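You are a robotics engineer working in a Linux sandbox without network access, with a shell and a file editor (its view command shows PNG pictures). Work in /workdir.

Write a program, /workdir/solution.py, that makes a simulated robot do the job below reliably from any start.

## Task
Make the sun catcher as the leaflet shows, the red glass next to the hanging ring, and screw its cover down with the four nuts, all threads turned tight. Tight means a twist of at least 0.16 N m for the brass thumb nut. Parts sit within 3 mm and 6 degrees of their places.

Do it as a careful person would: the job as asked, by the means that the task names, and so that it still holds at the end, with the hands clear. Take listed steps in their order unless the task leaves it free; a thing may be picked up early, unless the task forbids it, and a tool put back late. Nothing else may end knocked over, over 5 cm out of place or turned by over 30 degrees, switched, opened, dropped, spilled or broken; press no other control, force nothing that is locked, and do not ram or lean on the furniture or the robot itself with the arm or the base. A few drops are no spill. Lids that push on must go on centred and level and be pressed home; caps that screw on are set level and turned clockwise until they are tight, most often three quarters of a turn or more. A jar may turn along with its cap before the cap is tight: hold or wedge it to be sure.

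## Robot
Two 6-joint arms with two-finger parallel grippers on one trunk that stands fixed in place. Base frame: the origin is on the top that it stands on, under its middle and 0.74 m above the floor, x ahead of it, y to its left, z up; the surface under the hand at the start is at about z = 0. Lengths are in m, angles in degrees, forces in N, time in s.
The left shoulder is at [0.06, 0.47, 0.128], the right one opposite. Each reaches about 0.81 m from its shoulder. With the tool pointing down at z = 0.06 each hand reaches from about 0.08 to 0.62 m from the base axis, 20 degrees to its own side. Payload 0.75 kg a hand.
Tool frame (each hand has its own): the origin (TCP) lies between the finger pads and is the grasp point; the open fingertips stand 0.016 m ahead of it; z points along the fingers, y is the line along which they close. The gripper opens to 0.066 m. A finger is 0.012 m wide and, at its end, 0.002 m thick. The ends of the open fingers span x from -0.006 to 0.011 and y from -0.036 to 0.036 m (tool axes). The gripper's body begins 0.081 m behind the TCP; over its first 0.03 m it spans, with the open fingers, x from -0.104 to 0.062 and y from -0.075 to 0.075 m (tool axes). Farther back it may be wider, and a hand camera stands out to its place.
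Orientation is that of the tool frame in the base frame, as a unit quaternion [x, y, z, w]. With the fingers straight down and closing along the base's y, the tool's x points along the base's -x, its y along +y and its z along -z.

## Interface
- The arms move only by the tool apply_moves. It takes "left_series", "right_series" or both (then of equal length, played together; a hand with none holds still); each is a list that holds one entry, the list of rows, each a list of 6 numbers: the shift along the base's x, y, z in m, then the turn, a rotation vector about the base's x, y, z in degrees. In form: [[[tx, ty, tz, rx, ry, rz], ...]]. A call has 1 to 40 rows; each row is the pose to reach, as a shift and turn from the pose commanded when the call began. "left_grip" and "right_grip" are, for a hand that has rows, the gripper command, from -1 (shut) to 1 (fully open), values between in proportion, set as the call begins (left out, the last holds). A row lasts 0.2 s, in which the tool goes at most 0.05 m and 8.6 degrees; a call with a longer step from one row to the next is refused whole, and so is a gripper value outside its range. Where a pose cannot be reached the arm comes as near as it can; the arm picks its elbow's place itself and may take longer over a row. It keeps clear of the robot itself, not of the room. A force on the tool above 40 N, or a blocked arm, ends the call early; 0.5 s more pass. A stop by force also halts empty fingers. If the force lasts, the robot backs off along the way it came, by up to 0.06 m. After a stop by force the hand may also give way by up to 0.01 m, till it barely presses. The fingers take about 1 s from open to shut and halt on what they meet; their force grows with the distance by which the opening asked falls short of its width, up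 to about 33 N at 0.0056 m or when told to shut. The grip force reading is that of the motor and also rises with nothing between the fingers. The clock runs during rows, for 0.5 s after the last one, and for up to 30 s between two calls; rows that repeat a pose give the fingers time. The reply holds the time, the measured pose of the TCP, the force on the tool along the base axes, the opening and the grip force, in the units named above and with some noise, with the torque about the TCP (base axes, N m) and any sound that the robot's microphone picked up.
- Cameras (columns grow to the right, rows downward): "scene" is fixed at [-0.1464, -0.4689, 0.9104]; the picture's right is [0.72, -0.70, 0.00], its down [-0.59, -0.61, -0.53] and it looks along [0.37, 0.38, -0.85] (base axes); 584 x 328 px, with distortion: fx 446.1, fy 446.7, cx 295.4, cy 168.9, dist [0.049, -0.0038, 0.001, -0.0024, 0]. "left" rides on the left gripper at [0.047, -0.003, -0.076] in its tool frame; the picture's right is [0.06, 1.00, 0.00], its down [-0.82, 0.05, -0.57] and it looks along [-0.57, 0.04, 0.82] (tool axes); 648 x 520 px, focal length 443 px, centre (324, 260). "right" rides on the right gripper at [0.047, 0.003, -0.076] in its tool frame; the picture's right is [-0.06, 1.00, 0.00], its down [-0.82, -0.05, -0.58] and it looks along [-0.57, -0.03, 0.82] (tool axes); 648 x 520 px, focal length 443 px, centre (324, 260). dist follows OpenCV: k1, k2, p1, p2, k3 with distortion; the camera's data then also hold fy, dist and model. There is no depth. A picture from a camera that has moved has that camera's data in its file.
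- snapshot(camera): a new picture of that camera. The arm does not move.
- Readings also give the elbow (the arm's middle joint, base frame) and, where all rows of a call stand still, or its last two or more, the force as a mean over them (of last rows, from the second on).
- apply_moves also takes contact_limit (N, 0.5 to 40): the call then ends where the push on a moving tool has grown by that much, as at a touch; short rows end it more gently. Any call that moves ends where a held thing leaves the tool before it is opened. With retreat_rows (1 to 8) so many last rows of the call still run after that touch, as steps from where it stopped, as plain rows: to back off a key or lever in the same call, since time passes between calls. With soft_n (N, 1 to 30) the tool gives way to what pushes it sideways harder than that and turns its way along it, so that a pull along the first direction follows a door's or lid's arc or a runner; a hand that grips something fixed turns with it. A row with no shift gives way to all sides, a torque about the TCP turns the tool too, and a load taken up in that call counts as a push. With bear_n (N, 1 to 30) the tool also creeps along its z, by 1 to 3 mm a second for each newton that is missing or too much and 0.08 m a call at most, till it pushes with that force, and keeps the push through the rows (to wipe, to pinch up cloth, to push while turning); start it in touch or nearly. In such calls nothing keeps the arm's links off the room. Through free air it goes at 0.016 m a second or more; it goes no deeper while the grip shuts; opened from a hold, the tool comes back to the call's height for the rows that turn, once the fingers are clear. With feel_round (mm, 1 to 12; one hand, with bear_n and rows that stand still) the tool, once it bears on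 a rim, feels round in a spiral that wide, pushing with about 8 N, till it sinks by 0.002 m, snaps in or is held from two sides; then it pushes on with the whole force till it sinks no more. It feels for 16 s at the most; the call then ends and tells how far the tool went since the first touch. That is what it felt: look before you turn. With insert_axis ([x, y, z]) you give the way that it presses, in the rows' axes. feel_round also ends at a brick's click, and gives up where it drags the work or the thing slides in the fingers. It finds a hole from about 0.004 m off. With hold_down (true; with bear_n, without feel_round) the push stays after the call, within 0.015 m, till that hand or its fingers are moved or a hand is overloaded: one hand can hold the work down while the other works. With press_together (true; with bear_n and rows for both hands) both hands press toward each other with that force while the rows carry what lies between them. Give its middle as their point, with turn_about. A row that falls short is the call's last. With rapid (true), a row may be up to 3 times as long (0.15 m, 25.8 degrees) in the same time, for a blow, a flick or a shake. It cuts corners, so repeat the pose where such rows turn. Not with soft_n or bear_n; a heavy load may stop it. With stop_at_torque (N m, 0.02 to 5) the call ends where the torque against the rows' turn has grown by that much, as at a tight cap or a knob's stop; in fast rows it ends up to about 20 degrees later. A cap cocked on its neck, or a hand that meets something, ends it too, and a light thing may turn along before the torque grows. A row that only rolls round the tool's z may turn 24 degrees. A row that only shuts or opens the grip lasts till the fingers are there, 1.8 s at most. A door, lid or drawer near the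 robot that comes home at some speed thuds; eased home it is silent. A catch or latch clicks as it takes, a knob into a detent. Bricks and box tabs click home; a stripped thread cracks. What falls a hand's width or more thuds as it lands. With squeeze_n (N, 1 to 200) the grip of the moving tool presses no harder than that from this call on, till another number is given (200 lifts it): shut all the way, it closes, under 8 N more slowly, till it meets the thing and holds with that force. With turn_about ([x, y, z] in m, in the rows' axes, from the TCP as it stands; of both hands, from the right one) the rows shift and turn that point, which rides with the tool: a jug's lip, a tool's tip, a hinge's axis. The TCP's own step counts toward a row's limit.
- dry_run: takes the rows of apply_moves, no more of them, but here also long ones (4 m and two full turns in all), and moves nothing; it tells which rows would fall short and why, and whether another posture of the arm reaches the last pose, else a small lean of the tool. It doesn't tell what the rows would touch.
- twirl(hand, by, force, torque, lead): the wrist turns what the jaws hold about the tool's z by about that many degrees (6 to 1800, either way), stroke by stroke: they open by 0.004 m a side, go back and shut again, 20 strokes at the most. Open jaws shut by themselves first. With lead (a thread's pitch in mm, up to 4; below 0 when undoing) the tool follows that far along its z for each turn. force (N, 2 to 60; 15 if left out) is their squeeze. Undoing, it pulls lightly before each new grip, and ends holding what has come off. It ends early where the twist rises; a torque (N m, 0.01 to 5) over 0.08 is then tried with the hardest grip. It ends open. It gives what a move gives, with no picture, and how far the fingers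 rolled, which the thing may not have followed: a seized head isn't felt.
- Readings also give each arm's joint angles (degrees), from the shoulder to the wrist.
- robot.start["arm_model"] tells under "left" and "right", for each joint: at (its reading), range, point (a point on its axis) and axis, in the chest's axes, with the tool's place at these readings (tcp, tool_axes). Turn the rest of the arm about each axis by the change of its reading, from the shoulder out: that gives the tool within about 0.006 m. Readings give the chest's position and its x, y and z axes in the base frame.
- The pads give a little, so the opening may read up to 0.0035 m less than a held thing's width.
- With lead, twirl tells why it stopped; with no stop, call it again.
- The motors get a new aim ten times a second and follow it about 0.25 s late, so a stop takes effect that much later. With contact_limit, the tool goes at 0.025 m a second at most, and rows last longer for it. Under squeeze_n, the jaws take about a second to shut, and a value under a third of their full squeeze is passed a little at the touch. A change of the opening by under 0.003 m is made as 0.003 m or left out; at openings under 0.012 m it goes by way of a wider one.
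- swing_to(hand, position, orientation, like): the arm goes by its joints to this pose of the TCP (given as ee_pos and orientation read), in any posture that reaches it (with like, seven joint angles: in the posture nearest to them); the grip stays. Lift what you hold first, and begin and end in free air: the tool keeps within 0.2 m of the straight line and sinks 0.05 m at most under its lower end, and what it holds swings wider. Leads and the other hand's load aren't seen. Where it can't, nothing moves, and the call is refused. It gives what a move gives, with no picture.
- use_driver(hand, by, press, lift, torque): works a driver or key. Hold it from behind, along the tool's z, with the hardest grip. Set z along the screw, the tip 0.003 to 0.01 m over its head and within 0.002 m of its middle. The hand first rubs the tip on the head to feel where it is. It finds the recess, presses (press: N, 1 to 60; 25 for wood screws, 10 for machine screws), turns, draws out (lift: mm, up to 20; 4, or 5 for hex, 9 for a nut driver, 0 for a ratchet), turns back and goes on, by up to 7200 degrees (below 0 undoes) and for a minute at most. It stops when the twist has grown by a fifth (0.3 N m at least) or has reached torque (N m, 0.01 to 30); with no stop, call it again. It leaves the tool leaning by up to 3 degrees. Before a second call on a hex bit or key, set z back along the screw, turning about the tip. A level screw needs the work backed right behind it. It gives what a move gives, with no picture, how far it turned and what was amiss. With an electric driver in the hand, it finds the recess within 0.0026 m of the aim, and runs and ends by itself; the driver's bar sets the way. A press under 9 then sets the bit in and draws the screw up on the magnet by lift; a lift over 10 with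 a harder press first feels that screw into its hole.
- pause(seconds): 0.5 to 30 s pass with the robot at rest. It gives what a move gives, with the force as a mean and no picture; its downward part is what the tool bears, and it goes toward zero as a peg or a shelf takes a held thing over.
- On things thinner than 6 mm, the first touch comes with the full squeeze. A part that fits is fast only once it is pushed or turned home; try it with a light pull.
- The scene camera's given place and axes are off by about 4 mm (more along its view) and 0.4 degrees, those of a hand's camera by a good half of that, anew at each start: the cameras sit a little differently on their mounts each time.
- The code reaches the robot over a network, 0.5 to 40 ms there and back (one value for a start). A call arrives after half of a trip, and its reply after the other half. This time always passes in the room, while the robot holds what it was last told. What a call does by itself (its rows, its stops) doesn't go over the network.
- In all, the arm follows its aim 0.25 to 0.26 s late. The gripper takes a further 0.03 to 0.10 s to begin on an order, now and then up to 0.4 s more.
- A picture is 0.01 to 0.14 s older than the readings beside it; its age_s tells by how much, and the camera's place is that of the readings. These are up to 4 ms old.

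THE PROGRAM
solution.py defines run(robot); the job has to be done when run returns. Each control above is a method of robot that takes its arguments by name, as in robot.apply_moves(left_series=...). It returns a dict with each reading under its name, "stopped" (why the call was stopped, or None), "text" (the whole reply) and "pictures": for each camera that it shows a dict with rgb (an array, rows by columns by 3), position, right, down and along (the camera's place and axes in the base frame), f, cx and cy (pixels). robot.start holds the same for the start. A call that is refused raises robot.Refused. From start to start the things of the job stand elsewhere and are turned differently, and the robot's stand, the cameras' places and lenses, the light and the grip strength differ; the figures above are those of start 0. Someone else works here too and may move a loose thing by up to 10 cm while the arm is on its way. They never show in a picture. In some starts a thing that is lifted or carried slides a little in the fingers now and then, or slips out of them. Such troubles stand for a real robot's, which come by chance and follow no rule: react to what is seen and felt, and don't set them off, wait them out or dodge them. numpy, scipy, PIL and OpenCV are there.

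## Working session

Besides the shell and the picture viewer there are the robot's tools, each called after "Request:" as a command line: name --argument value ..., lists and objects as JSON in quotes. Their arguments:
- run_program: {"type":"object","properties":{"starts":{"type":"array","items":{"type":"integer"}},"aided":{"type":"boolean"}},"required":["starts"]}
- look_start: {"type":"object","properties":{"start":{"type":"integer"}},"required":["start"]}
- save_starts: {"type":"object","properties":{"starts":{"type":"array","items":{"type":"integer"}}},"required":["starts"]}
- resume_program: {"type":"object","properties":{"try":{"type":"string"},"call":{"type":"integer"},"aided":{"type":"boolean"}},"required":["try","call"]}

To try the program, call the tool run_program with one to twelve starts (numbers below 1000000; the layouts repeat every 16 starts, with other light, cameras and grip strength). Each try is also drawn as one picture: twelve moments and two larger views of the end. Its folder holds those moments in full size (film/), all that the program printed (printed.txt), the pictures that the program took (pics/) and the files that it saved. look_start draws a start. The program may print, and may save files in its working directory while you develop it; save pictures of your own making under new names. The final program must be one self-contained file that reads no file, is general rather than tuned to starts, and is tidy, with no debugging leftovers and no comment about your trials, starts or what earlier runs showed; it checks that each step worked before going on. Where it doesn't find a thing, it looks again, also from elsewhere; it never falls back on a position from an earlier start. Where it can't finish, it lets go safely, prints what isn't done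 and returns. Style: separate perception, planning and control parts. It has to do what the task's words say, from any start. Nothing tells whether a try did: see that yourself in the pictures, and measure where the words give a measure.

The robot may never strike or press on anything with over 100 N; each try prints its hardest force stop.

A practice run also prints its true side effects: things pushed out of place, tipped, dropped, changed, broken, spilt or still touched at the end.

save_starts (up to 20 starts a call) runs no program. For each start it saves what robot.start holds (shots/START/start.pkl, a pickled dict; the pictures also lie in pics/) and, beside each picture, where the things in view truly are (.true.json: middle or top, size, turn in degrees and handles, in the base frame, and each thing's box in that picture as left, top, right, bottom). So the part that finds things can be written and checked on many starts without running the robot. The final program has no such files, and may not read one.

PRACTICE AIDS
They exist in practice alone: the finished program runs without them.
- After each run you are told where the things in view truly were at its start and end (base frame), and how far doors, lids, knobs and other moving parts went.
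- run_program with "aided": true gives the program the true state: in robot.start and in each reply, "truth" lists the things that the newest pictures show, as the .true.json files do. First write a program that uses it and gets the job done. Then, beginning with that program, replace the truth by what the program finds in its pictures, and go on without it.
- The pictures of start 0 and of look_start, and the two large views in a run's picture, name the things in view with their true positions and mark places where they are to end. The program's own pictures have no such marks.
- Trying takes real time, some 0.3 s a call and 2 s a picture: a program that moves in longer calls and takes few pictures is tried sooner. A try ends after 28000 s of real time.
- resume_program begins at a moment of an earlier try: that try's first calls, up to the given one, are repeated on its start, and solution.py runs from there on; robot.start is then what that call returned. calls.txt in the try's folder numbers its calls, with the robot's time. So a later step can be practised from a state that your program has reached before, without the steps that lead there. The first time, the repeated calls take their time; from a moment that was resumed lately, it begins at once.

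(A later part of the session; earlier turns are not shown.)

```bash
cd /workdir && cat src/00_head.py src/10_geometry.py src/20_shapes.py
```

```text
"""Assemble the sun catcher: glass into the frame, cover over the studs, four nuts tight.

The file has five parts: geometry, the shapes of the parts, perception, planning and
control. The job at the end strings them together in the leaflet's order.
"""

import itertools
from dataclasses import dataclass, field
from functools import cached_property

import cv2
import numpy as np
from scipy.optimize import least_squares
from scipy.spatial.transform import Rotation

MM = 0.001
DEG = np.pi / 180


class Trouble(Exception):
    """A step did not work out."""


# ======================================================================
# Geometry
# ======================================================================

UP = np.array([0.0, 0.0, 1.0])


def unit(v):
    return np.asarray(v, float) / np.linalg.norm(v, axis=-1, keepdims=True)


def rotation(vector):
    return cv2.Rodrigues(np.asarray(vector, float))[0]


def rotation_vector(matrix):
    return Rotation.from_matrix(matrix[:3, :3]).as_rotvec()


def rotation_toward(axis):
    """The least turn that brings the z axis to this direction."""
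    axis = unit(axis)
    normal = np.array([-axis[1], axis[0], 0.0])
    return rotation(normal * np.arctan2(np.linalg.norm(normal), axis[2]) / max(np.linalg.norm(normal), 1e-12))


def pose(position=(0.0, 0.0, 0.0), turn=(0.0, 0.0, 0.0)):
    """A 4 x 4 pose from a position and a rotation (matrix or vector)."""
    turn = np.asarray(turn, float)
    result = np.eye(4)
    result[:3, :3] = turn if turn.ndim == 2 else rotation(turn)
    result[:3, 3] = position
    return result


def level_pose(position, yaw):
    return pose(position, (0.0, 0.0, yaw))


def inverse(t):
    return pose(-t[:3, :3].T @ t[:3, 3], t[:3, :3].T)


def apply(t, points):
    return np.asarray(points) @ t[:3, :3].T + t[:3, 3]


def shifted(t, shift):
    return pose(t[:3, 3] + shift, t[:3, :3])


def nudged(t, step):
    """The pose shifted by step[:3] and turned about its own origin by step[3:]."""
    return pose(t[:3, 3] + step[:3], rotation(step[3:]) @ t[:3, :3])


def difference(target, start):
    """The step for which nudged(start, step) is target."""
    return np.r_[target[:3, 3] - start[:3, 3], rotation_vector(target[:3, :3] @ start[:3, :3].T)]


def yaw_of(t):
    return np.arctan2(t[1, 0] - t[0, 1], t[0, 0] + t[1, 1])


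def tilt_of(t):
    return np.arccos(np.clip(t[2, 2], -1.0, 1.0))


def wrap(angle, period=2 * np.pi):
    return (angle + period / 2) % period - period / 2


def heading(angle):
    return np.array([np.cos(angle), np.sin(angle), 0.0])


def flat_distance(a, b):
    return float(np.hypot(a[0] - b[0], a[1] - b[1]))


def circle(radius, count, z=0.0, phase=0.0):
    angles = phase + np.arange(count) * 2 * np.pi / count
    return np.c_[radius * np.cos(angles), radius * np.sin(angles), np.full(count, z)]


def hand_pose(position, yaw, pitch=0.0):
    """Fingers down, the camera looking toward yaw; a pitch above 0 steepens its view."""
    down = np.diag([-1.0, 1.0, -1.0])
    return pose(position, rotation((0, 0, yaw)) @ rotation((0, pitch, 0)) @ down)


class Kinematics:
    """The nominal chain of one arm."""

    JOINTS = [0, 1, 3, 4, 5, 6]
    MARGIN = np.radians([6.0, 4.0, 7.0, 6.0, 4.0, 6.0])

    def __init__(self, start, side):
        model, chest = start["arm_model"][side], np.array(start["chest position"])
        self.home = np.radians(model["at"])[self.JOINTS]
        self.points = np.array(model["point"])[self.JOINTS] + chest
        self.axes = unit(np.array(model["axis"])[self.JOINTS])
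        self.limits = np.radians(model["range"])[self.JOINTS]
        tool_axes = Rotation.from_matrix(np.array(model["tool_axes"]).T).as_matrix()
        self.tool = pose(np.array(model["tcp"]) + chest, tool_axes)
        self.shoulder = self.points[1]

    def chain(self, q):
        """The tool's pose, and each joint's axis and a point on it."""
        turn, shift = np.eye(3), np.zeros(3)
        axes, points = np.empty((6, 3)), np.empty((6, 3))
        for i, angle in enumerate(q - self.home):
            axes[i], points[i] = turn @ self.axes[i], turn @ self.points[i] + shift
            turn = turn @ rotation(self.axes[i] * angle)
            shift = points[i] - turn @ self.points[i]
        return pose(shift, turn) @ self.tool, axes, points

    def forward(self, q):
        return self.chain(q)[0]

    def jacobian(self, q):
        tool, axes, points = self.chain(q)
        return tool, np.vstack([np.cross(axes, tool[:3, 3] - points).T, axes.T])

    def levers(self, q):
        """How far out the wrist hangs from the shoulder and from the elbow."""
        _, axes, points = self.chain(q)
        result = np.zeros(6)
        for i in (1, 2):
            result[i] = np.cross(points[4] - points[i], -UP) @ axes[i]
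        return result

    def solve(self, target, seed):
        """The joints near seed that give target, or None. Limits are not checked."""
        q = np.array(seed, float)
        for _ in range(60):
            tool, jacobian = self.jacobian(q)
            error = difference(target, tool)
            if np.abs(error).max() < 2e-6:
                return q
            step = np.linalg.solve(jacobian.T @ jacobian + 1e-6 * np.eye(6), jacobian.T @ error)
            q += step * min(1.0, 0.4 / np.abs(step).max())
        return None

    def seed(self, target):
        """A rough elbow-up posture for a downward target."""
        q = self.home.copy()
        now, wanted = self.tool[:3, 3] - self.shoulder, target[:3, 3] - self.shoulder
        swing = wrap(np.arctan2(wanted[1], wanted[0]) - np.arctan2(now[1], now[0]))
        q[0] += swing * np.sign(self.axes[0, 2])
        roll = wrap(rotation_vector(target[:3, :3] @ self.forward(q)[:3, :3].T)[2])
        q[5] = wrap(q[5] + roll * np.sign(self.axes[5, 2]))
        return q

    def allowed(self, q):
        return bool(np.all((q > self.limits[:, 0] + self.MARGIN) & (q < self.limits[:, 1] - self.MARGIN)))
# ======================================================================
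# The shapes and colours of the parts
# ======================================================================

FULL_OPENING = 0.066
FINGER_TIP = 16 * MM  # ahead of the TCP
PAD_MIDDLE = 3 * MM  # along the tool's x

PLATE_RADIUS = 95 * MM
FRAME_TOP = 12 * MM
POCKET_FLOOR = 3 * MM
STUD_CIRCLE, STUD_RADIUS, STUD_TOP = 83 * MM, 3 * MM, 40 * MM
RING_CIRCLE, RING_RADIUS = 105 * MM, 11 * MM
COVER_THICKNESS, COVER_STORED_TOP, COVER_HOLE_RADIUS = 6 * MM, 26 * MM, 3.75 * MM
GLASS_HEIGHT, GLASS_BEVEL, GLASS_BEVEL_HEIGHT = 18 * MM, 1.2 * MM, 1.8 * MM
WEDGE_INNER, WEDGE_OUTER, SUN_APOTHEM = 34 * MM, 69 * MM, 21 * MM
WEDGE_MIDDLE = (WEDGE_INNER + WEDGE_OUTER) / 2
NUT_RADIUS, NUT_HEIGHT, NUT_BORE, NUT_BEVEL = 11 * MM, 13 * MM, 4.3 * MM, 0.7 * MM
EIGHTH = np.pi / 4


def ramp(x):
    return np.clip(x + 0.5, 0.0, 1.0)


@dataclass(frozen=True)
class Paint:
    """A range of hues (degrees) and of saturations."""

    hues: tuple
    saturations: tuple
    darkest: float = 0.12
    shaded_walls: bool = False

    def likeness(self, hsv):
        middle, half = np.mean(self.hues), np.ptp(self.hues) / 2
        hue = ramp((half - np.abs(wrap(hsv[..., 0] - middle, 360))) / (2 + 0.2 * half))
        saturation = ramp((hsv[..., 1] - self.saturations[0]) / 0.1) * ramp((self.saturations[1] - hsv[..., 1]) / 0.08)
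        return hue * saturation * ramp((hsv[..., 2] - self.darkest) / 0.06)


PAINTS = {
    "red": Paint((-14, 10), (0.5, 1.1)),
    "orange": Paint((11, 25), (0.72, 1.1), 0.3),
    "amber": Paint((34, 54), (0.65, 1.1), 0.3),
    "green": Paint((90, 135), (0.42, 1.1)),
    "blue": Paint((208, 245), (0.45, 1.1)),
    "brass": Paint((29, 56), (0.55, 1.1)),
    "wood": Paint((17, 34), (0.5, 0.92), shaded_walls=True),
}


def octagon(apothem, z=0.0, phase=0.0):
    return circle(apothem / np.cos(EIGHTH / 2), 8, z, phase)


def trapezoid(inner, outer, half_spoke, z=0.0):
    """One eighth of the ring between two radii, along x, less half a spoke on either side."""
    near, far = np.array([inner, outer]) * np.tan(EIGHTH / 2) - half_spoke / np.cos(EIGHTH / 2)
    return np.array([[inner, -near, z], [outer, -far, z], [outer, far, z], [inner, near, z]])


def sides(polygon):
    return np.stack([polygon, np.roll(polygon, -1, axis=0)], axis=1)


class Plate:
    """The top face of a fretted disc. Its x axis runs along a spoke."""

    paint = PAINTS["wood"]

    def __init__(self, apothem, inner, outer, half_spoke):
        window = trapezoid(inner, outer, half_spoke)
        self.windows = [octagon(apothem)] + [apply(level_pose((0, 0, 0), (k + 0.5) * EIGHTH), window) for k in range(8)]
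        self.rim = circle(PLATE_RADIUS, 120)
        self.all_edges = np.concatenate([sides(self.rim)] + [sides(w[::-1]) for w in self.windows])

    def edges(self, eye):
        """The edges to look for from eye, each with the part on its left."""
        return self.all_edges


class Solid:
    """A prism with a bevel round its top, and its origin in its middle.

    rings are its outline at the foot, below the bevel and on top; hole is that of a bore.
    turns are guesses at its yaw, one of which is near whichever way it lies.
    """

    def __init__(self, paint, rings, turns, hole=np.empty((0, 3))):
        self.paint, self.corners, self.turns = paint, np.concatenate(rings), turns
        self.creases = np.concatenate([sides(ring) for ring in rings[1:]])
        below = np.concatenate(rings[:-1])
        self.facing = unit(np.cross(self.creases[:, 1] - self.creases[:, 0], self.creases[:, 0] - below))
        self.drop = np.linalg.norm(np.cross(unit(self.creases[:, 1] - self.creases[:, 0]), self.creases[:, 0] - below), axis=1)
        self.hole = sides(hole[::-1])
        self.height = np.ptp(self.corners[:, 2])
        moments = cv2.moments((rings[0][:, :2] / MM).astype(np.float32))
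        self.area = moments["m00"] * MM ** 2
        self.centroid = np.array([moments["m10"], moments["m01"], 0.0]) / moments["m00"] * MM

    def silhouette(self, eye):
        rays = (self.corners - eye) @ rotation_toward(eye)
        hull = cv2.convexHull((rays[:, :2] / -rays[:, 2:] * 1000).astype(np.float32), returnPoints=False)
        return sides(self.corners[hull.ravel()])

    def edges(self, eye):
        """The silhouette, and each crease that has a face wide enough to see below it."""
        if eye[2] < self.height:
            return self.silhouette(eye)
        sight = eye - self.creases[:, 0]
        width = self.drop * (self.facing * sight).sum(axis=1) / (sight ** 2).sum(axis=1)
        return np.concatenate([self.silhouette(eye), self.creases[width > 0.008], self.hole])


def glass(colour):
    """The sun or a wedge. The x axis runs square to two parallel faces, outward for a wedge."""
    top = GLASS_HEIGHT / 2
    rings = []
    for z, inset in ((-top, 0.0), (top - GLASS_BEVEL_HEIGHT, 0.0), (top, GLASS_BEVEL)):
        if colour == "amber":
            rings.append(octagon(SUN_APOTHEM - inset, z, EIGHTH / 2))
        else:
            rings.append(trapezoid(WEDGE_INNER + inset, WEDGE_OUTER - inset, 6 * MM + inset, z) - [WEDGE_MIDDLE, 0, 0])
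    return Solid(PAINTS[colour], rings, np.radians(np.arange(0, 45 if colour == "amber" else 360, 15)))


def nut():
    top = NUT_HEIGHT / 2
    rings = [circle(NUT_RADIUS, 32, -top), circle(NUT_RADIUS, 32, top - NUT_BEVEL), circle(NUT_RADIUS - NUT_BEVEL, 32, top)]
    return Solid(PAINTS["brass"], rings, [0.0], circle(NUT_BORE, 16, top))


FRAME = Plate(21.6 * MM, 33.4 * MM, 69.6 * MM, 5.4 * MM)
COVER = Plate(18.6 * MM, 36.4 * MM, 66.6 * MM, 8.4 * MM)
NUT = nut()
SOLIDS = {colour: glass(colour) for colour in ("amber", "red", "orange", "green", "blue")} | {"brass": NUT}


def finger_corners(opening, side):
    """Corners of one finger's hull in the tool frame; side is 1 or -1."""
    corners = np.array([[9, 0, 16], [9, 2, 16], [-2, 0, 16], [-2, 2, 16],
                        [20, 6, -40], [20, 27, -40], [-22.5, 6, -40], [-22.5, 27, -40]]) * MM
    return (corners + [0, opening / 2, 0]) * [1, side, 1]
```

```bash
cd /workdir && cat src/30_perception.py
```

```text
# ======================================================================
# Perception: the hand cameras and what they show
# ======================================================================


def picture_pose(picture):
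    axes = np.c_[picture["right"], picture["down"], picture["along"]]
    return pose(picture["position"], Rotation.from_matrix(axes).as_matrix())


def to_hsv(rgb):
    return cv2.cvtColor(np.clip(rgb, 0, 255).astype(np.float32) / 255, cv2.COLOR_RGB2HSV)


def sample(image, pixels, interpolation=cv2.INTER_LINEAR, outside=0):
    grid = np.asarray(pixels, np.float32).reshape(-1, pixels.shape[-2], 2)
    values = cv2.remap(image, grid, None, interpolation, borderMode=cv2.BORDER_CONSTANT, borderValue=outside)
    return values.reshape(pixels.shape[:-1] + image.shape[2:])


class Calibration:
    """An arm's true tool and camera poses for its joint readings.

    The values are six joint offsets, the give of shoulder and elbow under the arm's
    weight, and the camera's shift and turn on its mount.
    """

    MOUNTS = {"left": (0.047, -0.0028, -0.0757), "right": (0.047, 0.0028, -0.0757)}
    SPREAD = np.r_[[3 * DEG] * 6, [1 * DEG] * 2, [5 * MM] * 3, [1.5 * DEG] * 3]
    NOISE = np.r_[[0.3 * MM] * 3, [0.08 * DEG] * 3]

    def __init__(self, kin, picture, side):
        self.kin = kin
        camera = picture_pose(picture)
        self.mount = pose(self.MOUNTS[side], (inverse(kin.tool) @ camera)[:3, :3])
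        self.bias = camera[:3, 3] - (kin.tool @ self.mount)[:3, 3]
        self.values = np.zeros(14)
        self.fitted = False

    def errors(self, q, values=None):
        values = self.values if values is None else values
        return values[:6] + np.r_[0, values[6:8], 0, 0, 0] * self.kin.levers(q)

    def tool(self, q, values=None):
        return self.kin.forward(q + self.errors(q, values))

    def lens(self, values=None):
        values = self.values if values is None else values
        return nudged(self.mount, values[8:14])

    def joints_of_picture(self, picture, seed):
        q = self.kin.solve(shifted(picture_pose(picture), -self.bias) @ inverse(self.mount), seed)
        return seed if q is None else q

    def posture(self, target, near):
        """The joint readings at which the tool truly is at target, or None."""
        close = np.abs(difference(target, self.kin.forward(near))) < [0.08] * 3 + [0.6] * 3
        q = self.kin.solve(target, near if close.all() else self.kin.seed(target))
        if q is None:
            return None
        q[5] = wrap(q[5])
        q -= self.errors(q - self.errors(q))
        return q if self.kin.allowed(q) else None

    def fit(self, sightings):
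        """Fit the values to (joints, the frame's pose in the camera) pairs; return the frame and the misses."""
        first = self.tool(sightings[0][0]) @ self.lens() @ sightings[0][1]

        def frame(x):
            return level_pose((x[14], x[15], FRAME_TOP), x[16])

        def misses(x):
            rows = []
            for q, seen in sightings:
                camera = frame(x) @ inverse(seen)
                step = difference(self.tool(q, x), camera @ inverse(self.lens(x)))
                rows.append(step / self.NOISE)
            return np.array(rows)

        start = np.r_[self.values, first[:2, 3], yaw_of(first)]
        scale = np.r_[self.SPREAD, 0.01, 0.01, 0.05]
        x = least_squares(lambda x: np.r_[misses(x).ravel(), x[:14] / self.SPREAD], start,
                          x_scale=scale, loss="soft_l1", f_scale=2.0).x
        self.values, self.fitted = x[:14], True
        return frame(x), np.linalg.norm(misses(x), axis=1)


class View:
    """One picture of a hand camera."""

    def __init__(self, picture, model, q, opening):
        self.rgb = picture["rgb"].astype(np.float32)
        self.focal, self.centre = picture["f"], np.array([picture["cx"], picture["cy"]])
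        self.model, self.q, self.opening = model, q, opening
        self.update()

    def update(self):
        """Take up the arm's newest calibration."""
        self.tool = self.model.tool(self.q)
        self.camera = self.tool @ self.model.lens()
        self.to_camera = inverse(self.camera)
        self.eye = self.camera[:3, 3]
        self.fingers = np.zeros(self.rgb.shape[:2], np.uint8)
        for side in (-1, 1):
            self.fill(self.fingers, apply(self.tool, finger_corners(self.opening, side)), 5 if self.model.fitted else 25)

    @cached_property
    def hsv(self):
        return to_hsv(cv2.GaussianBlur(self.rgb, (0, 0), 1.0))

    def project(self, points):
        seen = apply(self.to_camera, points)
        return seen[..., :2] / np.maximum(seen[..., 2:], 0.01) * self.focal + self.centre

    def rays(self, pixels):
        flat = (np.asarray(pixels, float) - self.centre) / self.focal
        return unit(np.concatenate([flat, np.ones_like(flat[..., :1])], axis=-1)) @ self.camera[:3, :3].T

    def on_level(self, pixels, z):
        rays = self.rays(pixels)
        return self.eye + rays * (z - self.eye[2]) / np.minimum(rays[..., 2:], -0.05)

    def fill(self, mask, corners, margin):
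        hull = cv2.convexHull(np.clip(self.project(corners), -3000, 3000).round().astype(np.int32))
        cv2.fillConvexPoly(mask, hull, 1)
        cv2.polylines(mask, [hull], True, 1, 2 * margin)

    def hidden(self, occluders=()):
        """The mask of what the fingers and these convex things cover."""
        mask = self.fingers.copy()
        for corners in occluders:
            self.fill(mask, corners, 3)
        return mask

    def outline(self, edges_from, place, spacing=4.0):
        """Points on a shape's edges in its own axes, their pixels and outward normals."""
        edges = edges_from(apply(inverse(place), self.eye))
        ends = self.project(apply(place, edges))
        runs = ends[:, 1] - ends[:, 0]
        lengths = np.linalg.norm(runs, axis=1) + 1e-9
        totals = np.cumsum(np.minimum(lengths, 400))
        marks = np.arange(spacing / 2, totals[-1], spacing)
        index = np.searchsorted(totals, marks)
        share = 1 - (totals[index] - marks) / np.minimum(lengths, 400)[index]
        points = edges[index, 0] + share[:, None] * (edges[index, 1] - edges[index, 0])
        normals = (runs / lengths[:, None])[index][:, ::-1] * [-1, 1]
        return points, self.project(apply(place, points)), normals

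    def find_edges(self, paint, pixels, normals, reach, hidden):
        """Along each normal, where the paint ends (nan where it is not seen to)."""
        offsets = np.arange(-reach - 3, reach + 3.01, 0.5)
        line = pixels[:, None] + normals[:, None] * offsets[:, None]
        along = normals[:, None, ::-1] * [1, -1]
        profile = sum(sample(self.rgb, line + k * along, cv2.INTER_CUBIC) for k in (-1.3, 0, 1.3)) / 3
        hsv = to_hsv(profile)
        likeness = paint.likeness(hsv)
        if paint.shaded_walls:
            likeness *= hsv[..., 2] / 0.5
        clear = sample(hidden, line, cv2.INTER_NEAREST, 1) == 0
        step = np.linalg.norm(profile[:, 8:-4] - profile[:, 4:-8], axis=2)
        fall = likeness[:, :-12] - likeness[:, 12:]
        peak = (step >= np.roll(step, 1, axis=1)) & (step >= np.roll(step, -1, axis=1))
        peak &= clear[:, :-12] & clear[:, 12:] & (step > 9) & (fall > -0.3)
        peak[:, [0, -1]] = False
        offsets = offsets[6:-6]
        evidence = np.sqrt(step) * (0.3 + np.maximum(fall, 0)) * peak / (1 + 1.5 * (offsets / reach) ** 2)
        rows, best = np.arange(len(pixels)), np.clip(evidence.argmax(axis=1), 1, len(offsets) - 2)
        before, at, after = (step[rows, best + k] for k in (-1, 0, 1))
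        found = offsets[best] + 0.25 * (before - after) / np.minimum(before - 2 * at + after, -1e-3)
        return np.where(evidence[rows, best] > 0, found, np.nan)


@dataclass
class Fit:
    """A pose, its covariance in its own axes, and how much of the outline is in sight and was found."""

    place: np.ndarray
    covariance: np.ndarray
    in_sight: float
    support: float
    count: int

    @property
    def position(self):
        return self.place[:3, 3]


def own_step(place, step):
    return place @ pose(step[:3], step[3:])


def fit_pose(shape, views, guess, spread, reaches, occluders=(), prior=None):
    """Fit a pose to the shape's edges in the views. spread is the prior's, in the shape's own axes."""
    prior = guess if prior is None else prior
    masks = [view.hidden(occluders) for view in views]
    place, slips = guess, np.zeros((len(views), 3))
    size = 6 + slips.size
    stiffness = np.r_[1 / np.asarray(spread) ** 2, np.full(slips.size, 1 / (0.4 * MM if len(views) > 1 else 1e-6) ** 2)]
    for reach in reaches:
        marks, total, visible = [], 0, 0
        for view, mask, slip in zip(views, masks, slips):
            points, pixels, normals = view.outline(shape.edges, shifted(place, slip), 4.0 if reach < 6 else 7.0)
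            free = sample(mask, pixels[None], cv2.INTER_NEAREST, 1)[0] == 0
            total, visible = total + len(points), visible + free.sum()
            points, pixels, normals = points[free], pixels[free], normals[free]
            offsets = view.find_edges(shape.paint, pixels, normals, reach, mask) if free.any() else np.empty(0)
            found = np.isfinite(offsets)
            marks.append((points[found], (pixels + normals * offsets[:, None])[found], normals[found]))
        for _ in range(3):
            away = inverse(prior) @ place
            matrix = np.diag(stiffness)
            gradient = stiffness * np.r_[away[:3, 3], rotation_vector(away), slips.ravel()]
            inliers = 0
            for i, (view, (points, targets, normals)) in enumerate(zip(views, marks)):
                to_camera = view.to_camera @ shifted(place, slips[i])
                seen = apply(to_camera, points)
                flat = seen[:, :2] / seen[:, 2:]
                misses = ((flat * view.focal + view.centre - targets) * normals).sum(axis=1)
                pull = np.c_[normals, -(normals * flat).sum(axis=1)] * view.focal / seen[:, 2:]
                own = pull @ to_camera[:3, :3]
                jacobian = np.zeros((len(points), size))
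                jacobian[:, :6] = np.c_[own, np.cross(points, own)]
                jacobian[:, 6 + 3 * i:9 + 3 * i] = pull @ view.to_camera[:3, :3]
                noise = max(0.6, reach / 4)
                weights = 1 / (noise ** 2 + misses ** 2)
                matrix += jacobian.T @ (jacobian * weights[:, None])
                gradient += jacobian.T @ (weights * misses)
                inliers += (np.abs(misses) < 1.0).sum()
            step = -np.linalg.solve(matrix, gradient)
            place, slips = own_step(place, step[:6]), slips + step[6:].reshape(-1, 3)
    return Fit(place, np.linalg.inv(matrix)[:6, :6], visible / max(total, 1), inliers / max(visible, 1), int(inliers))


def top_view(view, image, middle, half, cell, z):
    """The image as seen from straight above, with rows along y and columns along x; 0 where hidden."""
    steps = np.arange(-half, half + 1) * cell
    x, y = np.meshgrid(middle[0] + steps, middle[1] + steps)
    pixels = view.project(np.stack([x, y, np.full_like(x, z)], axis=-1))
    return sample(image * (1 - view.fingers), pixels)


def locate_plate(plate, view, near, z, half_range):
    """Rough poses of a plate within half_range of near, the best first. Their yaw holds to an eighth turn."""
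    cell, size = 2.5 * MM, 44
    half = size + int(half_range / cell)
    wood = top_view(view, 2 * plate.paint.likeness(view.hsv).astype(np.float32) - 1, near, half, cell, z)
    found = []
    for scale, yaw in itertools.product((0.92, 1.0, 1.08), np.arange(10) * EIGHTH / 10):
        template = np.zeros((2 * size + 1,) * 2, np.float32)
        for polygon, value in [(plate.rim * 1.07, -1), (plate.rim, 1)] + [(w, -1) for w in plate.windows]:
            corners = apply(level_pose((0, 0, 0), yaw), polygon)[:, :2] * scale / cell + size
            cv2.fillPoly(template, [np.round(corners * 16).astype(np.int32)], value, shift=4)
        _, score, _, cell_at = cv2.minMaxLoc(cv2.matchTemplate(wood, template, cv2.TM_CCORR) / np.abs(template).sum())
        middle = np.r_[near[:2] + (np.array(cell_at) + size - half) * cell, z]
        found.append((score, level_pose(view.eye + (middle - view.eye) / scale, yaw)))
    return [place for score, place in sorted(found, key=lambda f: -f[0])[:3] if score > 0.15]


FREE = np.r_[[20 * MM] * 3, [8 * DEG] * 3]
LEVEL = np.r_[20 * MM, 20 * MM, 0.5 * MM, 0.2 * DEG, 0.2 * DEG, 10 * DEG]


def find_plate(plate, view, near, z, half_range, occluders=()):
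    """The plate's pose from one view, or None."""
    fits = [fit_pose(plate, [view], guess, FREE, (14, 9, 5, 3, 2), occluders)
            for guess in locate_plate(plate, view, np.asarray(near, float), z, half_range)]
    best = max(fits, key=lambda fit: fit.count, default=None)
    return best if best and best.support > 0.5 and best.count > 100 else None


@dataclass
class Blob:
    """A patch of one paint. size is its area over that of the part; cut says that some is out of sight."""

    pixel: np.ndarray
    position: np.ndarray
    size: float
    cut: bool
    hull: np.ndarray


def find_blobs(view, solid, z=0.012):
    mask = (solid.paint.likeness(view.hsv) > 0.5).astype(np.uint8) * (1 - view.fingers)
    mask = cv2.morphologyEx(cv2.morphologyEx(mask, cv2.MORPH_OPEN, np.ones((3, 3))), cv2.MORPH_CLOSE, np.ones((5, 5)))
    rim = cv2.dilate(view.fingers, np.ones((5, 5)), borderValue=1)
    blobs = []
    for contour in cv2.findContours(mask, cv2.RETR_EXTERNAL, cv2.CHAIN_APPROX_NONE)[0]:
        hull = cv2.convexHull(contour)
        moments = cv2.moments(hull)
        if moments["m00"] < 60 or cv2.contourArea(contour) < 0.25 * moments["m00"]:
            continue
        pixel = np.array([moments["m10"], moments["m01"]]) / moments["m00"]
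        position = view.on_level(pixel, z)
        seen = apply(view.to_camera, position)
        area = moments["m00"] * seen[2] ** 3 / np.linalg.norm(seen) / view.focal ** 2
        cut = rim[contour[:, 0, 1], contour[:, 0, 0]].mean() > 0.08
        blobs.append(Blob(pixel, position, area / solid.area, cut, hull))
    return blobs


def nearest_blob(view, solid, near, radius):
    blobs = [b for b in find_blobs(view, solid, near[2]) if 0.3 < b.size < 3.2 and flat_distance(b.position, near) < radius]
    return min(blobs, key=lambda b: flat_distance(b.position, near), default=None)


def crossing(views, pixels, z):
    """The point nearest to the pixels' rays, drawn a little toward the height z."""
    matrix, vector = 0.02 * np.outer(UP, UP), 0.02 * z * UP
    for view, pixel in zip(views, pixels):
        ray = view.rays(pixel)
        across = np.eye(3) - np.outer(ray, ray)
        matrix, vector = matrix + across, vector + across @ view.eye
    return np.linalg.solve(matrix, vector)


def contrast(solid, view, likeness, place):
    """How much better the paint fits just inside the outline than just outside."""
    _, pixels, normals = view.outline(solid.silhouette, place, 10.0)
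    inside, outside = sample(likeness, np.stack([pixels - 3 * normals, pixels + 3 * normals]))
    return float(np.mean(inside - outside))


LYING = np.r_[[10 * MM] * 3, 15 * DEG, 15 * DEG, 30 * DEG]
TILTS = [np.zeros(3)] + [heading(k * np.pi / 3) * 22 * DEG for k in range(6)]


def find_solid(solid, views, near, radius, occluders=()):
    """The pose of a loose part that lies within radius of near, or None."""
    sightings = [(view, blob) for view in views if (blob := nearest_blob(view, solid, near, radius))]
    if not sightings:
        return None
    views = [view for view, _ in sightings]
    middle = crossing(views, [blob.pixel for _, blob in sightings], near[2])
    maps = [cv2.GaussianBlur(solid.paint.likeness(view.hsv).astype(np.float32), (0, 0), 3) for view in views]
    guesses = [pose(middle, rotation(tilt) @ rotation(yaw * UP)) @ pose(-solid.centroid) for yaw in solid.turns for tilt in TILTS]
    guesses.sort(key=lambda g: -sum(contrast(solid, view, likeness, g) for view, likeness in zip(views, maps)))
    fits = [fit_pose(solid, views, guess, LYING, (12, 8, 5, 3, 2), occluders) for guess in guesses[:6]]
    return max(fits, key=lambda fit: fit.count)


def ring_evidence(view, frame):
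    """For each of the eight spokes, how much a brass ring shows at its end."""
    likeness = PAINTS["brass"].likeness(view.hsv).astype(np.float32)
    evidence = np.zeros(8)
    for k in range(8):
        middle = heading(k * EIGHTH) * RING_CIRCLE
        band, eye = (view.project(apply(frame, middle + circle(r, 24, -3 * MM)))[None] for r in (9.3 * MM, 5 * MM))
        free = sample(view.fingers, band, cv2.INTER_NEAREST, 1) == 0
        evidence[k] = np.mean(free * (sample(likeness, band) - sample(likeness, eye)))
    return evidence


def in_eighths(place, like):
    """A plate's pose, turned by whole eighths to the yaw nearest to that of like."""
    return place @ level_pose((0, 0, 0), np.round((yaw_of(like) - yaw_of(place)) / EIGHTH) * EIGHTH)
```

```bash
cd /workdir && cat src/50_control.py dev/proto.py dev/x_ins.py dev/harness.py dev/build.py dev/data.py
```

```text
# ======================================================================
# Control: moving one arm
# ======================================================================


class Slack:
    """Where the soft joints come to rest against their command, learnt while moving.

    A joint rests at command + bias + sag * lever, less a friction against its last
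    direction that grows with the lever.
    """

    SAG = np.array([0.0, 2.3, 1.7, 0.0, 0.0, 0.0]) * DEG
    FRICTION = np.array([0.3, 0.05, 0.1, 0.08, 0.08, 0.2]) * DEG
    LOADED_FRICTION = np.array([0.0, 1.2, 1.1, 0.0, 0.0, 0.0]) * DEG
    JITTER = np.array([0.14, 0.25, 0.28, 0.13, 0.23, 0.23]) * DEG

    def __init__(self):
        self.state = np.c_[np.zeros(6), self.SAG, self.FRICTION, self.LOADED_FRICTION]
        self.covariance = np.array([np.diag([0.2, 1.5, 0.1, 0.5]) ** 2 * DEG ** 2] * 6)

    @staticmethod
    def terms(levers, directions):
        return np.c_[np.ones(6), levers, -directions, -directions * np.abs(levers)]

    def expected(self, levers, directions):
        return (self.state * self.terms(levers, directions)).sum(axis=1)

    def learn(self, levers, directions, rest):
        terms = self.terms(levers, directions)
        surprise = rest - self.expected(levers, directions)
        for j in np.flatnonzero(np.abs(directions) > 0.9):
            self.covariance[j, 0, 0] += (0.2 * self.JITTER[j]) ** 2
            spread = self.covariance[j] @ terms[j]
            gain = spread / (terms[j] @ spread + self.JITTER[j] ** 2)
            self.state[j] += gain * np.clip(surprise[j], -1.5 * DEG, 1.5 * DEG)
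            self.covariance[j] -= np.outer(gain, spread)


class Arm:
    """One arm, addressed by the true pose of its tool."""

    MAX_ROWS = 40

    def __init__(self, robot, side):
        self.robot, self.side = robot, side
        self.kin = Kinematics(robot.start, side)
        self.model = Calibration(self.kin, robot.start["pictures"][side], side)
        self.slack = Slack()
        self.q = self.kin.home.copy()
        self.read(robot.start)
        self.lose_track()

    # ---- readings

    def read(self, reply):
        self.reply = reply
        self.opening = reply[self.side + "_grip_width"]
        self.force = np.array(reply.get(self.side + "_mean force", reply[self.side + "_wrist_force"]))
        self.torque = np.array(reply[self.side + "_ft_torque"])
        q = np.radians(reply[self.side + "_joint angles"])[self.kin.JOINTS]
        tool = pose(reply[self.side + "_ee_pos"], Rotation.from_quat(reply[self.side + "_orientation"]).as_matrix())
        rough, jacobian = self.kin.jacobian(q)
        weights = 1 / np.array([0.1 * MM] * 3 + [0.06 * DEG] * 3)
        rows = np.vstack([jacobian * weights[:, None], np.eye(6) / (0.06 * DEG)])
        wanted = np.r_[difference(tool, rough) * weights, np.zeros(6)]
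        self.q = q + np.linalg.lstsq(rows, wanted, rcond=None)[0]
        return reply

    @property
    def tool(self):
        return self.model.tool(self.q)

    def look(self):
        picture = self.robot.snapshot(camera=self.side)["pictures"][self.side]
        self.q = self.model.joints_of_picture(picture, self.q)
        return View(picture, self.model, self.q.copy(), self.opening)

    # ---- free motion

    def lose_track(self):
        """The robot has changed the commanded pose by itself: go on from a guess at it."""
        self.command = self.kin.forward(self.q - self.slack.expected(self.kin.levers(self.q), np.zeros(6)))
        self.synced = False

    def sync(self):
        """Make the commanded pose known again. Only in free air."""
        aim = self.q - self.slack.expected(self.kin.levers(self.q), np.zeros(6))
        tool = self.kin.forward(aim)
        like = np.zeros(7)
        like[self.kin.JOINTS] = np.degrees(aim)
        self.read(self.robot.swing_to(hand=self.side, position=tool[:3, 3].tolist(), like=like.tolist(),
                                      orientation=Rotation.from_matrix(tool[:3, :3]).as_quat().tolist()))
        self.command, self.synced = tool, True

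    def between(self, first, last, share):
        """Round the shoulder and about the wrist by the joints, else in a straight line."""
        middle = first + share * (last - first)
        ends = [self.kin.forward(np.r_[middle[0], q[1:5], middle[5]]) for q in (first, last)]
        q = self.kin.solve(nudged(ends[0], share * difference(ends[1], ends[0])), middle)
        return middle if q is None else q

    def trace(self, postures, step):
        """Joint rows through the postures, at most step apart and easing out at the end."""
        rows, first = [], self.q
        for last in postures:
            probe = [self.kin.forward(self.between(first, last, s)) for s in np.linspace(0, 1, 5)]
            steps = np.array([difference(b, a) for a, b in itertools.pairwise(probe)])
            count = int(np.ceil(4 * max(np.linalg.norm(steps[:, :3], axis=1).max() / step,
                                        np.linalg.norm(steps[:, 3:], axis=1).max() / (6.5 * DEG), 0.01)))
            shares = list(np.arange(1, count + 1) / count)
            if count > 2 and last is postures[-1]:
                shares.insert(-1, 1 - 0.25 / count)
            rows += [self.between(first, last, s) for s in shares]
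            first = last
        return rows

    def aims(self, rows):
        """Commands that bring the joints to these rows, and the joints' last directions."""
        commands, directions, reached = [], np.zeros(6), self.q.copy()
        for q in rows:
            travel = q - reached
            moving = np.abs(travel) > 0.06 * DEG
            directions = np.where(moving, np.sign(travel), directions)
            reached = np.where(moving, q, reached)
            commands.append(self.kin.forward(q - self.slack.expected(self.kin.levers(q), directions)))
        return commands, directions

    def send(self, commands, **options):
        """Play commanded poses; the command is unknown afterward if the call ended early."""
        spaced, last = [], self.command
        for command in commands:
            step = difference(command, last)
            count = int(max(np.linalg.norm(step[:3]) / 0.048, np.linalg.norm(step[3:]) / (8.4 * DEG))) + 1
            spaced += [nudged(last, step * (i + 1) / count) for i in range(count)]
            last = command
        while spaced:
            count = min(len(spaced), self.MAX_ROWS)
            while np.abs(np.diff([difference(c, self.command)[3:] for c in spaced[:count]], axis=0)).max(initial=0) > 1:
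                count -= 1
            steps = np.array([difference(c, self.command) for c in spaced[:count]])
            self.call(np.c_[steps[:, :3], np.degrees(steps[:, 3:])], **options)
            if self.reply["stopped"] or "out of reach" in self.reply["text"]:
                self.lose_track()
                return False
            self.command, spaced = spaced[count - 1], spaced[count:]
        return True

    def call(self, rows, opening=None, **options):
        options[self.side + "_series"] = [np.asarray(rows, float).tolist()]
        if opening is not None:
            options[self.side + "_grip"] = float(np.clip(2 * opening / FULL_OPENING - 1, -1, 1))
        return self.read(self.robot.apply_moves(**options))

    def follow(self, postures, step=0.03, free=True, **options):
        """Move through joint postures. free says that nothing is touched on the way."""
        if free and not self.synced:
            self.sync()
        rows = self.trace(postures, step)
        commands, directions = self.aims(rows)
        if not self.send(commands, **options):
            raise Trouble(f"the {self.side} arm was stopped: {self.reply['stopped'] or 'out of reach'}")
        if free:
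            commanded = self.kin.solve(self.command, self.q)
            self.slack.learn(self.kin.levers(self.q), directions, self.q - commanded)

    def move(self, *targets, **options):
        """Move the tool through true poses."""
        postures, q = [], self.q
        for target in targets:
            q = self.model.posture(target, q)
            if q is None:
                raise Trouble(f"the {self.side} arm cannot reach {np.round(target[:3, 3], 3)}")
            postures.append(q)
        self.follow(postures, **options)

    def settle(self, target, tolerance, tries=4, **options):
        """Move to target until each tool axis is within its tolerance."""
        for _ in range(tries):
            self.move(target, **options)
            if np.all(np.abs(apply(inverse(target), self.tool[:3, 3])) < tolerance):
                return True
        return False

    def grip(self, opening, **options):
        self.call(np.zeros((2, 6)), opening=opening, **options)
        return self.opening
U=np.array([1e3]*3+[1/DEG]*3)
TRUTH={}
def see(a,tag):
    a.tag=tag;v=a.look()
    for t in LOG[-1]['truth'] or []: TRUTH[(t['name'],tuple(t['centre']))]=t
    return v
def azimuth(a,p): return np.arctan2(p[1]-a.kin.shoulder[1],p[0]-a.kin.shoulder[0])
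def calibrate(a,F):
    sg=1 if a.side=='left' else -1;az=azimuth(a,F);S=[];V=[];first=None
    for dy,z,back,pitch in((0,.22,.12,0),(-70,.10,.01,0),(70,.10,.01,0),(0,.09,.0,0),(0,.10,.2,-25),(0,.15,.03,10),(130*sg,.12,.02,10)):
        yaw=az+dy*DEG
        try: a.move(hand_pose(np.r_[F[:2],z]-back*heading(yaw),yaw,pitch*DEG))
        except Trouble as e: print(e);continue
        v=see(a,'cal');f=find_plate(FRAME,v,F,FRAME_TOP,.06)
        if f is None: print('no frame');continue
        first=f.place if first is None else first
        S.append((v.q,v.to_camera@in_eighths(f.place,first)));V.append(v)
    fr,m=a.model.fit(S)
    for v in V: v.update()
    ev=sum(ring_evidence(v,fr) for v in V);print(a.side,'cal miss',m,'ring',ev)
    return fr@level_pose((0,0,0),ev.argmax()*EIGHTH)
SLOTS=[('amber',None),('red',.5),('red',-.5),('orange',1.5),('orange',-1.5),('blue',3.5),('blue',-3.5),('green',2.5),('green',-2.5)]
def slot_pose(k):
    z=POCKET_FLOOR+GLASS_HEIGHT/2-FRAME_TOP
    return level_pose((0,0,z),EIGHTH/2) if k is None else level_pose(heading(k*EIGHTH)*WEDGE_MIDDLE+[0,0,z],k*EIGHTH)
def grip_on(turn,depth,height=GLASS_HEIGHT,x=PAD_MIDDLE):
    return hand_pose((0,0,height/2-depth+FINGER_TIP),turn)@pose((-x,0,0))
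def joints_cost(a,T):
    q=a.model.posture(T,a.q);return 1e3 if q is None else abs(q[5])
def pick(a,kind,c,goal,depth=.008):
    solid=SOLIDS[kind];az=azimuth(a,c);V=[]
    for dy,z in((-30,.10),(30,.085)):
        yaw=az+dy*DEG+(np.pi*.55 if c[0]>.4 else 0)
        a.move(hand_pose(np.r_[c[:2],z]-.015*heading(yaw),yaw),opening=FULL_OPENING);V.append(see(a,'close'))
    f=find_solid(solid,V,np.r_[c[:2],.012],.04)
    print(kind,'found',f.position*1e3,'tilt %.0f sup %.2f'%(tilt_of(f.place)/DEG,f.support))
    opts=[]
    for turn in(np.arange(8)*EIGHTH if kind=='amber' else(np.pi/2,-np.pi/2)):
        G=grip_on(turn,depth);T=f.place@G
        opts.append((max(joints_cost(a,T),joints_cost(a,goal@G) if kind!='amber' else 0)+(3*max(0,-T[0,0]) if c[0]>.4 else 0),turn))
    G=grip_on(min(opts)[1],depth);T=f.place@G;width=.042 if kind=='amber' else .035
    a.move(shifted(T,[0,0,.05]),T@pose((0,0,-.016)),opening=width+.016)
    v=see(a,'pre');f2=fit_pose(solid,[v],f.place,np.r_[[2*MM]*3,[2*DEG]*3],(10,6,3,2))
    print('  pre',difference(f2.place,f.place)*U,'sup %.2f'%f2.support,'arm',difference(a.tool,T@pose((0,0,-.016)))*U)
    T=f2.place@G
    a.move(T,step=.01);print('  at',apply(inverse(T),a.tool[:3,3])*1e3)
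    a.grip(0.0);print('  opening %.1f force %.1f'%(a.opening*1e3,a.reply[a.side+'_grip_force']))
    H=inverse(a.tool)@f2.place
    a.move(shifted(a.tool,[0,0,.045]),step=.015)
    return G
def held(a,v,solid,H,wide=False):
    f=fit_pose(solid,[v],v.tool@H,np.r_[1*MM,3*MM,3*MM,5*DEG,3*DEG,3*DEG],(14,9,5,3,2) if wide else (6,3,2))
    return inverse(v.tool)@f.place,f
def experiment(robot):
    L=Arm(robot,'left');R=Arm(robot,'right');a=R
    for t in robot.start['truth']: TRUTH[(t['name'],tuple(t['centre']))]=t
    L.move(hand_pose([.25,.32,.2],0))
    for p in((.3,-.28),(.12,-.26)):
        a.move(hand_pose([*p,.22],-.3 if p[0]>.2 else 1.9,.2));see(a,'survey')
    F=np.array([t for k,t in TRUTH.items() if 'frame' in k[0]][0]['centre'])
    r=robot.dry_run(right_series=[[[0,0,-.02,0,0,0],[-.03,-.13,-.12,0,0,0],[1,0,0,0,0,0]]]);print({k:v for k,v in r.items() if not k.startswith(('left','right','chest','truth'))})
    r=robot.dry_run(right_series=[[[0,0,-.02,0,0,0]]]);print(r['text'])
    fr=calibrate(a,F)
    pieces=[t for k,t in TRUTH.items() if 'glass ' in k[0] and 'board' not in k[0]];placed=[]
    for kind,k in SLOTS[:5]:
        t=[t for t in pieces if t['name'].startswith(kind)][0];pieces.remove(t);solid=SOLIDS[kind]
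        goal=fr@slot_pose(k)
        G=pick(a,kind,np.array(t['centre']),goal)
        v=see(a,'held');H,f=held(a,v,solid,inverse(G),True);print('  held',difference(H,inverse(G))*U,'sup %.2f vis %.2f'%(f.support,f.in_sight),'sd',np.sqrt(np.diag(f.covariance))*U)
        S=slot_pose(k)
        if k is None: S=min((S@level_pose((0,0,0),i*EIGHTH) for i in range(8)),key=lambda S:joints_cost(a,fr@S@inverse(H)))
        over=lambda h:shifted(fr@S,[0,0,h])@inverse(H)
        a.move(shifted(a.tool,[0,0,max(0,over(.055)[2,3]-a.tool[2,3])]),over(.055),over(.026))
        for h in(.013,.011,None):
            v=see(a,'hover');H,f=held(a,v,solid,H)
            occ=[apply(v.tool@H,solid.corners)]+[apply(fr@P,s.corners) for s,P in placed]
            ff=fit_pose(FRAME,[v],fr,np.r_[[5*MM]*3,[1*DEG]*2,3*DEG],(10,6,3,2),occ);fr=ff.place
            print('  hover',difference(v.tool@H,fr@S)*U,'sup %.2f %.2f n %d'%(f.support,ff.support,ff.count))
            if h: a.move(over(h),step=.01)
        f0=fr
        r=a.call(np.zeros((3,6)),bear_n=6,feel_round=4);a.lose_track();print('  feel',extra(r),a.force,'t %.0f'%r['clock'])
        v=see(a,'felt');H2,f=held(a,v,solid,H,True);occ[0]=apply(v.tool@H2,solid.corners)
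        fr=fit_pose(FRAME,[v],fr,np.r_[[5*MM]*3,[1*DEG]*2,3*DEG],(16,10,6,3,2),occ).place
        print('  after',difference(v.tool@H2,fr@S)*U,'slip',difference(H2,H)*U,'frame',difference(fr,f0)*U)
        a.grip(a.opening+.008)
        a.call([[0,0,.004*i,0,0,0] for i in(1,3,6,10,14)]);a.lose_track()
        v=see(a,'placed');f=fit_pose(solid,[v],fr@S,LYING,(12,8,5,3,2));placed.append((solid,S))
        fr=fit_pose(FRAME,[v],fr,np.r_[[5*MM]*3,[1*DEG]*2,3*DEG],(10,6,3,2),[apply(fr@P,s.corners) for s,P in placed]).place
        print('  placed',difference(f.place,fr@S)*U,'sup %.2f'%f.support)
        a.move(shifted(a.tool,[0,0,.02]))


# ---------------- dev harness
import pickle as _pk, time as _tm, os as _os, traceback as _tb
np.set_printoptions(linewidth=200, suppress=True, precision=2)
LOG = []
class Logged:
    def __init__(s, robot):
        s._r = robot; s.start = robot.start; s.Refused = robot.Refused; s.n = 0; s.npic = 0
    def __getattr__(s, name):
        def f(**kw):
            o = getattr(s._r, name)(**kw)
            s.n += 1
            c = {k: v for k, v in o.items() if k != 'pictures'}
            c['pictures'] = {k: {a: b for a, b in p.items() if a != 'rgb'} for k, p in o.get('pictures', {}).items()}
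            for k in c['pictures']:
                fs = sorted((x for x in _os.listdir('pics') if x.endswith(k + '.png')), key=lambda x: int(x.split('_')[0]))
                c['pictures'][k]['file'] = fs[-1] if fs else None
                o['pictures'][k]['file'] = c['pictures'][k]['file']
            LOG.append(dict(kind='call', name=name, args=kw, reply=c, n=s.n))
            return o
        return f
def note(kind, **kw): LOG.append(dict(kind=kind, **kw))
def extra(o): return [l for l in o['text'].split('\n') if not l.startswith(('left_', 'right_', 'chest', 'clock')) and 'joints allow' not in l]
_look = Arm.look
def _look2(self):
    v = _look(self)
    v.file = LOG[-1]['reply']['pictures'][self.side]['file']
    note('view', side=self.side, picture=LOG[-1]['reply']['pictures'][self.side], q=self.q.copy(), opening=self.opening, values=self.model.values.copy(), truth=LOG[-1]['reply'].get('truth'), tag=getattr(self, 'tag', ''))
    return v
Arm.look = _look2
_learn = Slack.learn
def _learn2(self, levers, directions, rest):
    note('slack', id=id(self), levers=levers, directions=directions, rest=rest, expected=self.expected(levers, directions)); _learn(self, levers, directions, rest)
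Slack.learn = _learn2
_plain_run = globals().get('run')
def run(robot):
    r = Logged(robot)
    try:
        (globals().get('experiment') or _plain_run)(r)
    except Exception:
        _tb.print_exc()
    finally:
        _pk.dump((robot.start, LOG), open('log.pkl', 'wb'))
import sys,glob
s='\n\n'.join(open(f).read().rstrip('\n')+'\n' for f in sorted(glob.glob('/workdir/src/*.py')))
open('/workdir/dev/lib.py','w').write(s)
if len(sys.argv)>1:
    s+=open('/workdir/dev/harness.py').read()
    for f in sys.argv[1:]:
        if f!='-': s+='\n'+open(f).read()
compile(s,'solution.py','exec')
open('/workdir/solution.py','w').write(s)
import sys;sys.path.insert(0,'/workdir/dev')
from lib import *
import pickle,time
np.set_printoptions(linewidth=200,suppress=True,precision=2)
U=np.array([1e3]*3+[1/DEG]*3)
class Run:
    def __init__(s,name):
        s.name=name;s.st,s.log=pickle.load(open(f'/workdir/runs/{name}/log.pkl','rb'))
        s.kin={a:Kinematics(s.st,a) for a in('left','right')}
        s.cal={a:Calibration(s.kin[a],s.st['pictures'][a],a) for a in s.kin}
        s.entries=[e for e in s.log if e['kind']=='view']
        s.truth={}
        for e in s.entries:
            for t in e['truth'] or []: s.truth[(t['name'],tuple(t['centre']))]=t
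    def view(s,e,logged=False):
        p=dict(e['picture']);p['rgb']=cv2.imread(f"/workdir/runs/{s.name}/pics/{p['file']}")[...,::-1]
        c=s.cal[e['side']]
        if logged:
            import copy;c=copy.copy(c);c.values=e['values'];c.fitted=bool(np.any(e['values']))
        v=View(p,c,e['q'],e['opening']);v.file=p['file'];v.entry=e;return v
    def views(s,side=None,tag=None,logged=False): return [s.view(e,logged) for e in s.entries if side in(None,e['side']) and tag in(None,e['tag'])]
    def byfile(s,n): return [s.view(e,True) for e in s.entries if int(e['picture']['file'].split('_')[0])==n][0]
    def things(s,word): return [t for k,t in s.truth.items() if word in k[0]]
def draw(view,items,sc=2,mask=True,crop=None):
    im=cv2.resize(view.rgb[...,::-1].astype(np.uint8),None,fx=sc,fy=sc,interpolation=cv2.INTER_CUBIC)
    P=lambda X:np.round(((view.project(X)+.5)*sc-.5)*16).clip(-1e6,1e6).astype(np.int32)
    for shape,place in items:
        E=shape.edges(apply(inverse(place),view.eye)) if hasattr(shape,'edges') else shape
        cv2.polylines(im,list(P(apply(place,E))),False,(255,255,0),1,cv2.LINE_AA,4)
    if mask:
        cs,_=cv2.findContours(view.fingers,cv2.RETR_LIST,cv2.CHAIN_APPROX_SIMPLE)
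        cv2.polylines(im,[(c*sc).astype(np.int32) for c in cs],True,(255,0,255),1)
    if crop is not None:
        (u,v),r=crop;im=cv2.getRectSubPix(im,(int(2*r*sc),int(2*r*sc)),(float(u*sc),float(v*sc)))
    cv2.putText(im,view.file[:-4],(4,14),0,.45,(255,0,255),1)
    return im
def montage(path,ims,cols):
    h=max(i.shape[0] for i in ims);w=max(i.shape[1] for i in ims);rows=-(-len(ims)//cols);c=np.zeros((rows*h,cols*w,3),np.uint8)
    for k,i in enumerate(ims): c[k//cols*h:k//cols*h+i.shape[0],k%cols*w:k%cols*w+i.shape[1]]=i
    cv2.imwrite(path,c)
SETS=['008_start3','009_start1','009_start2','009_start4','009_start5']
```

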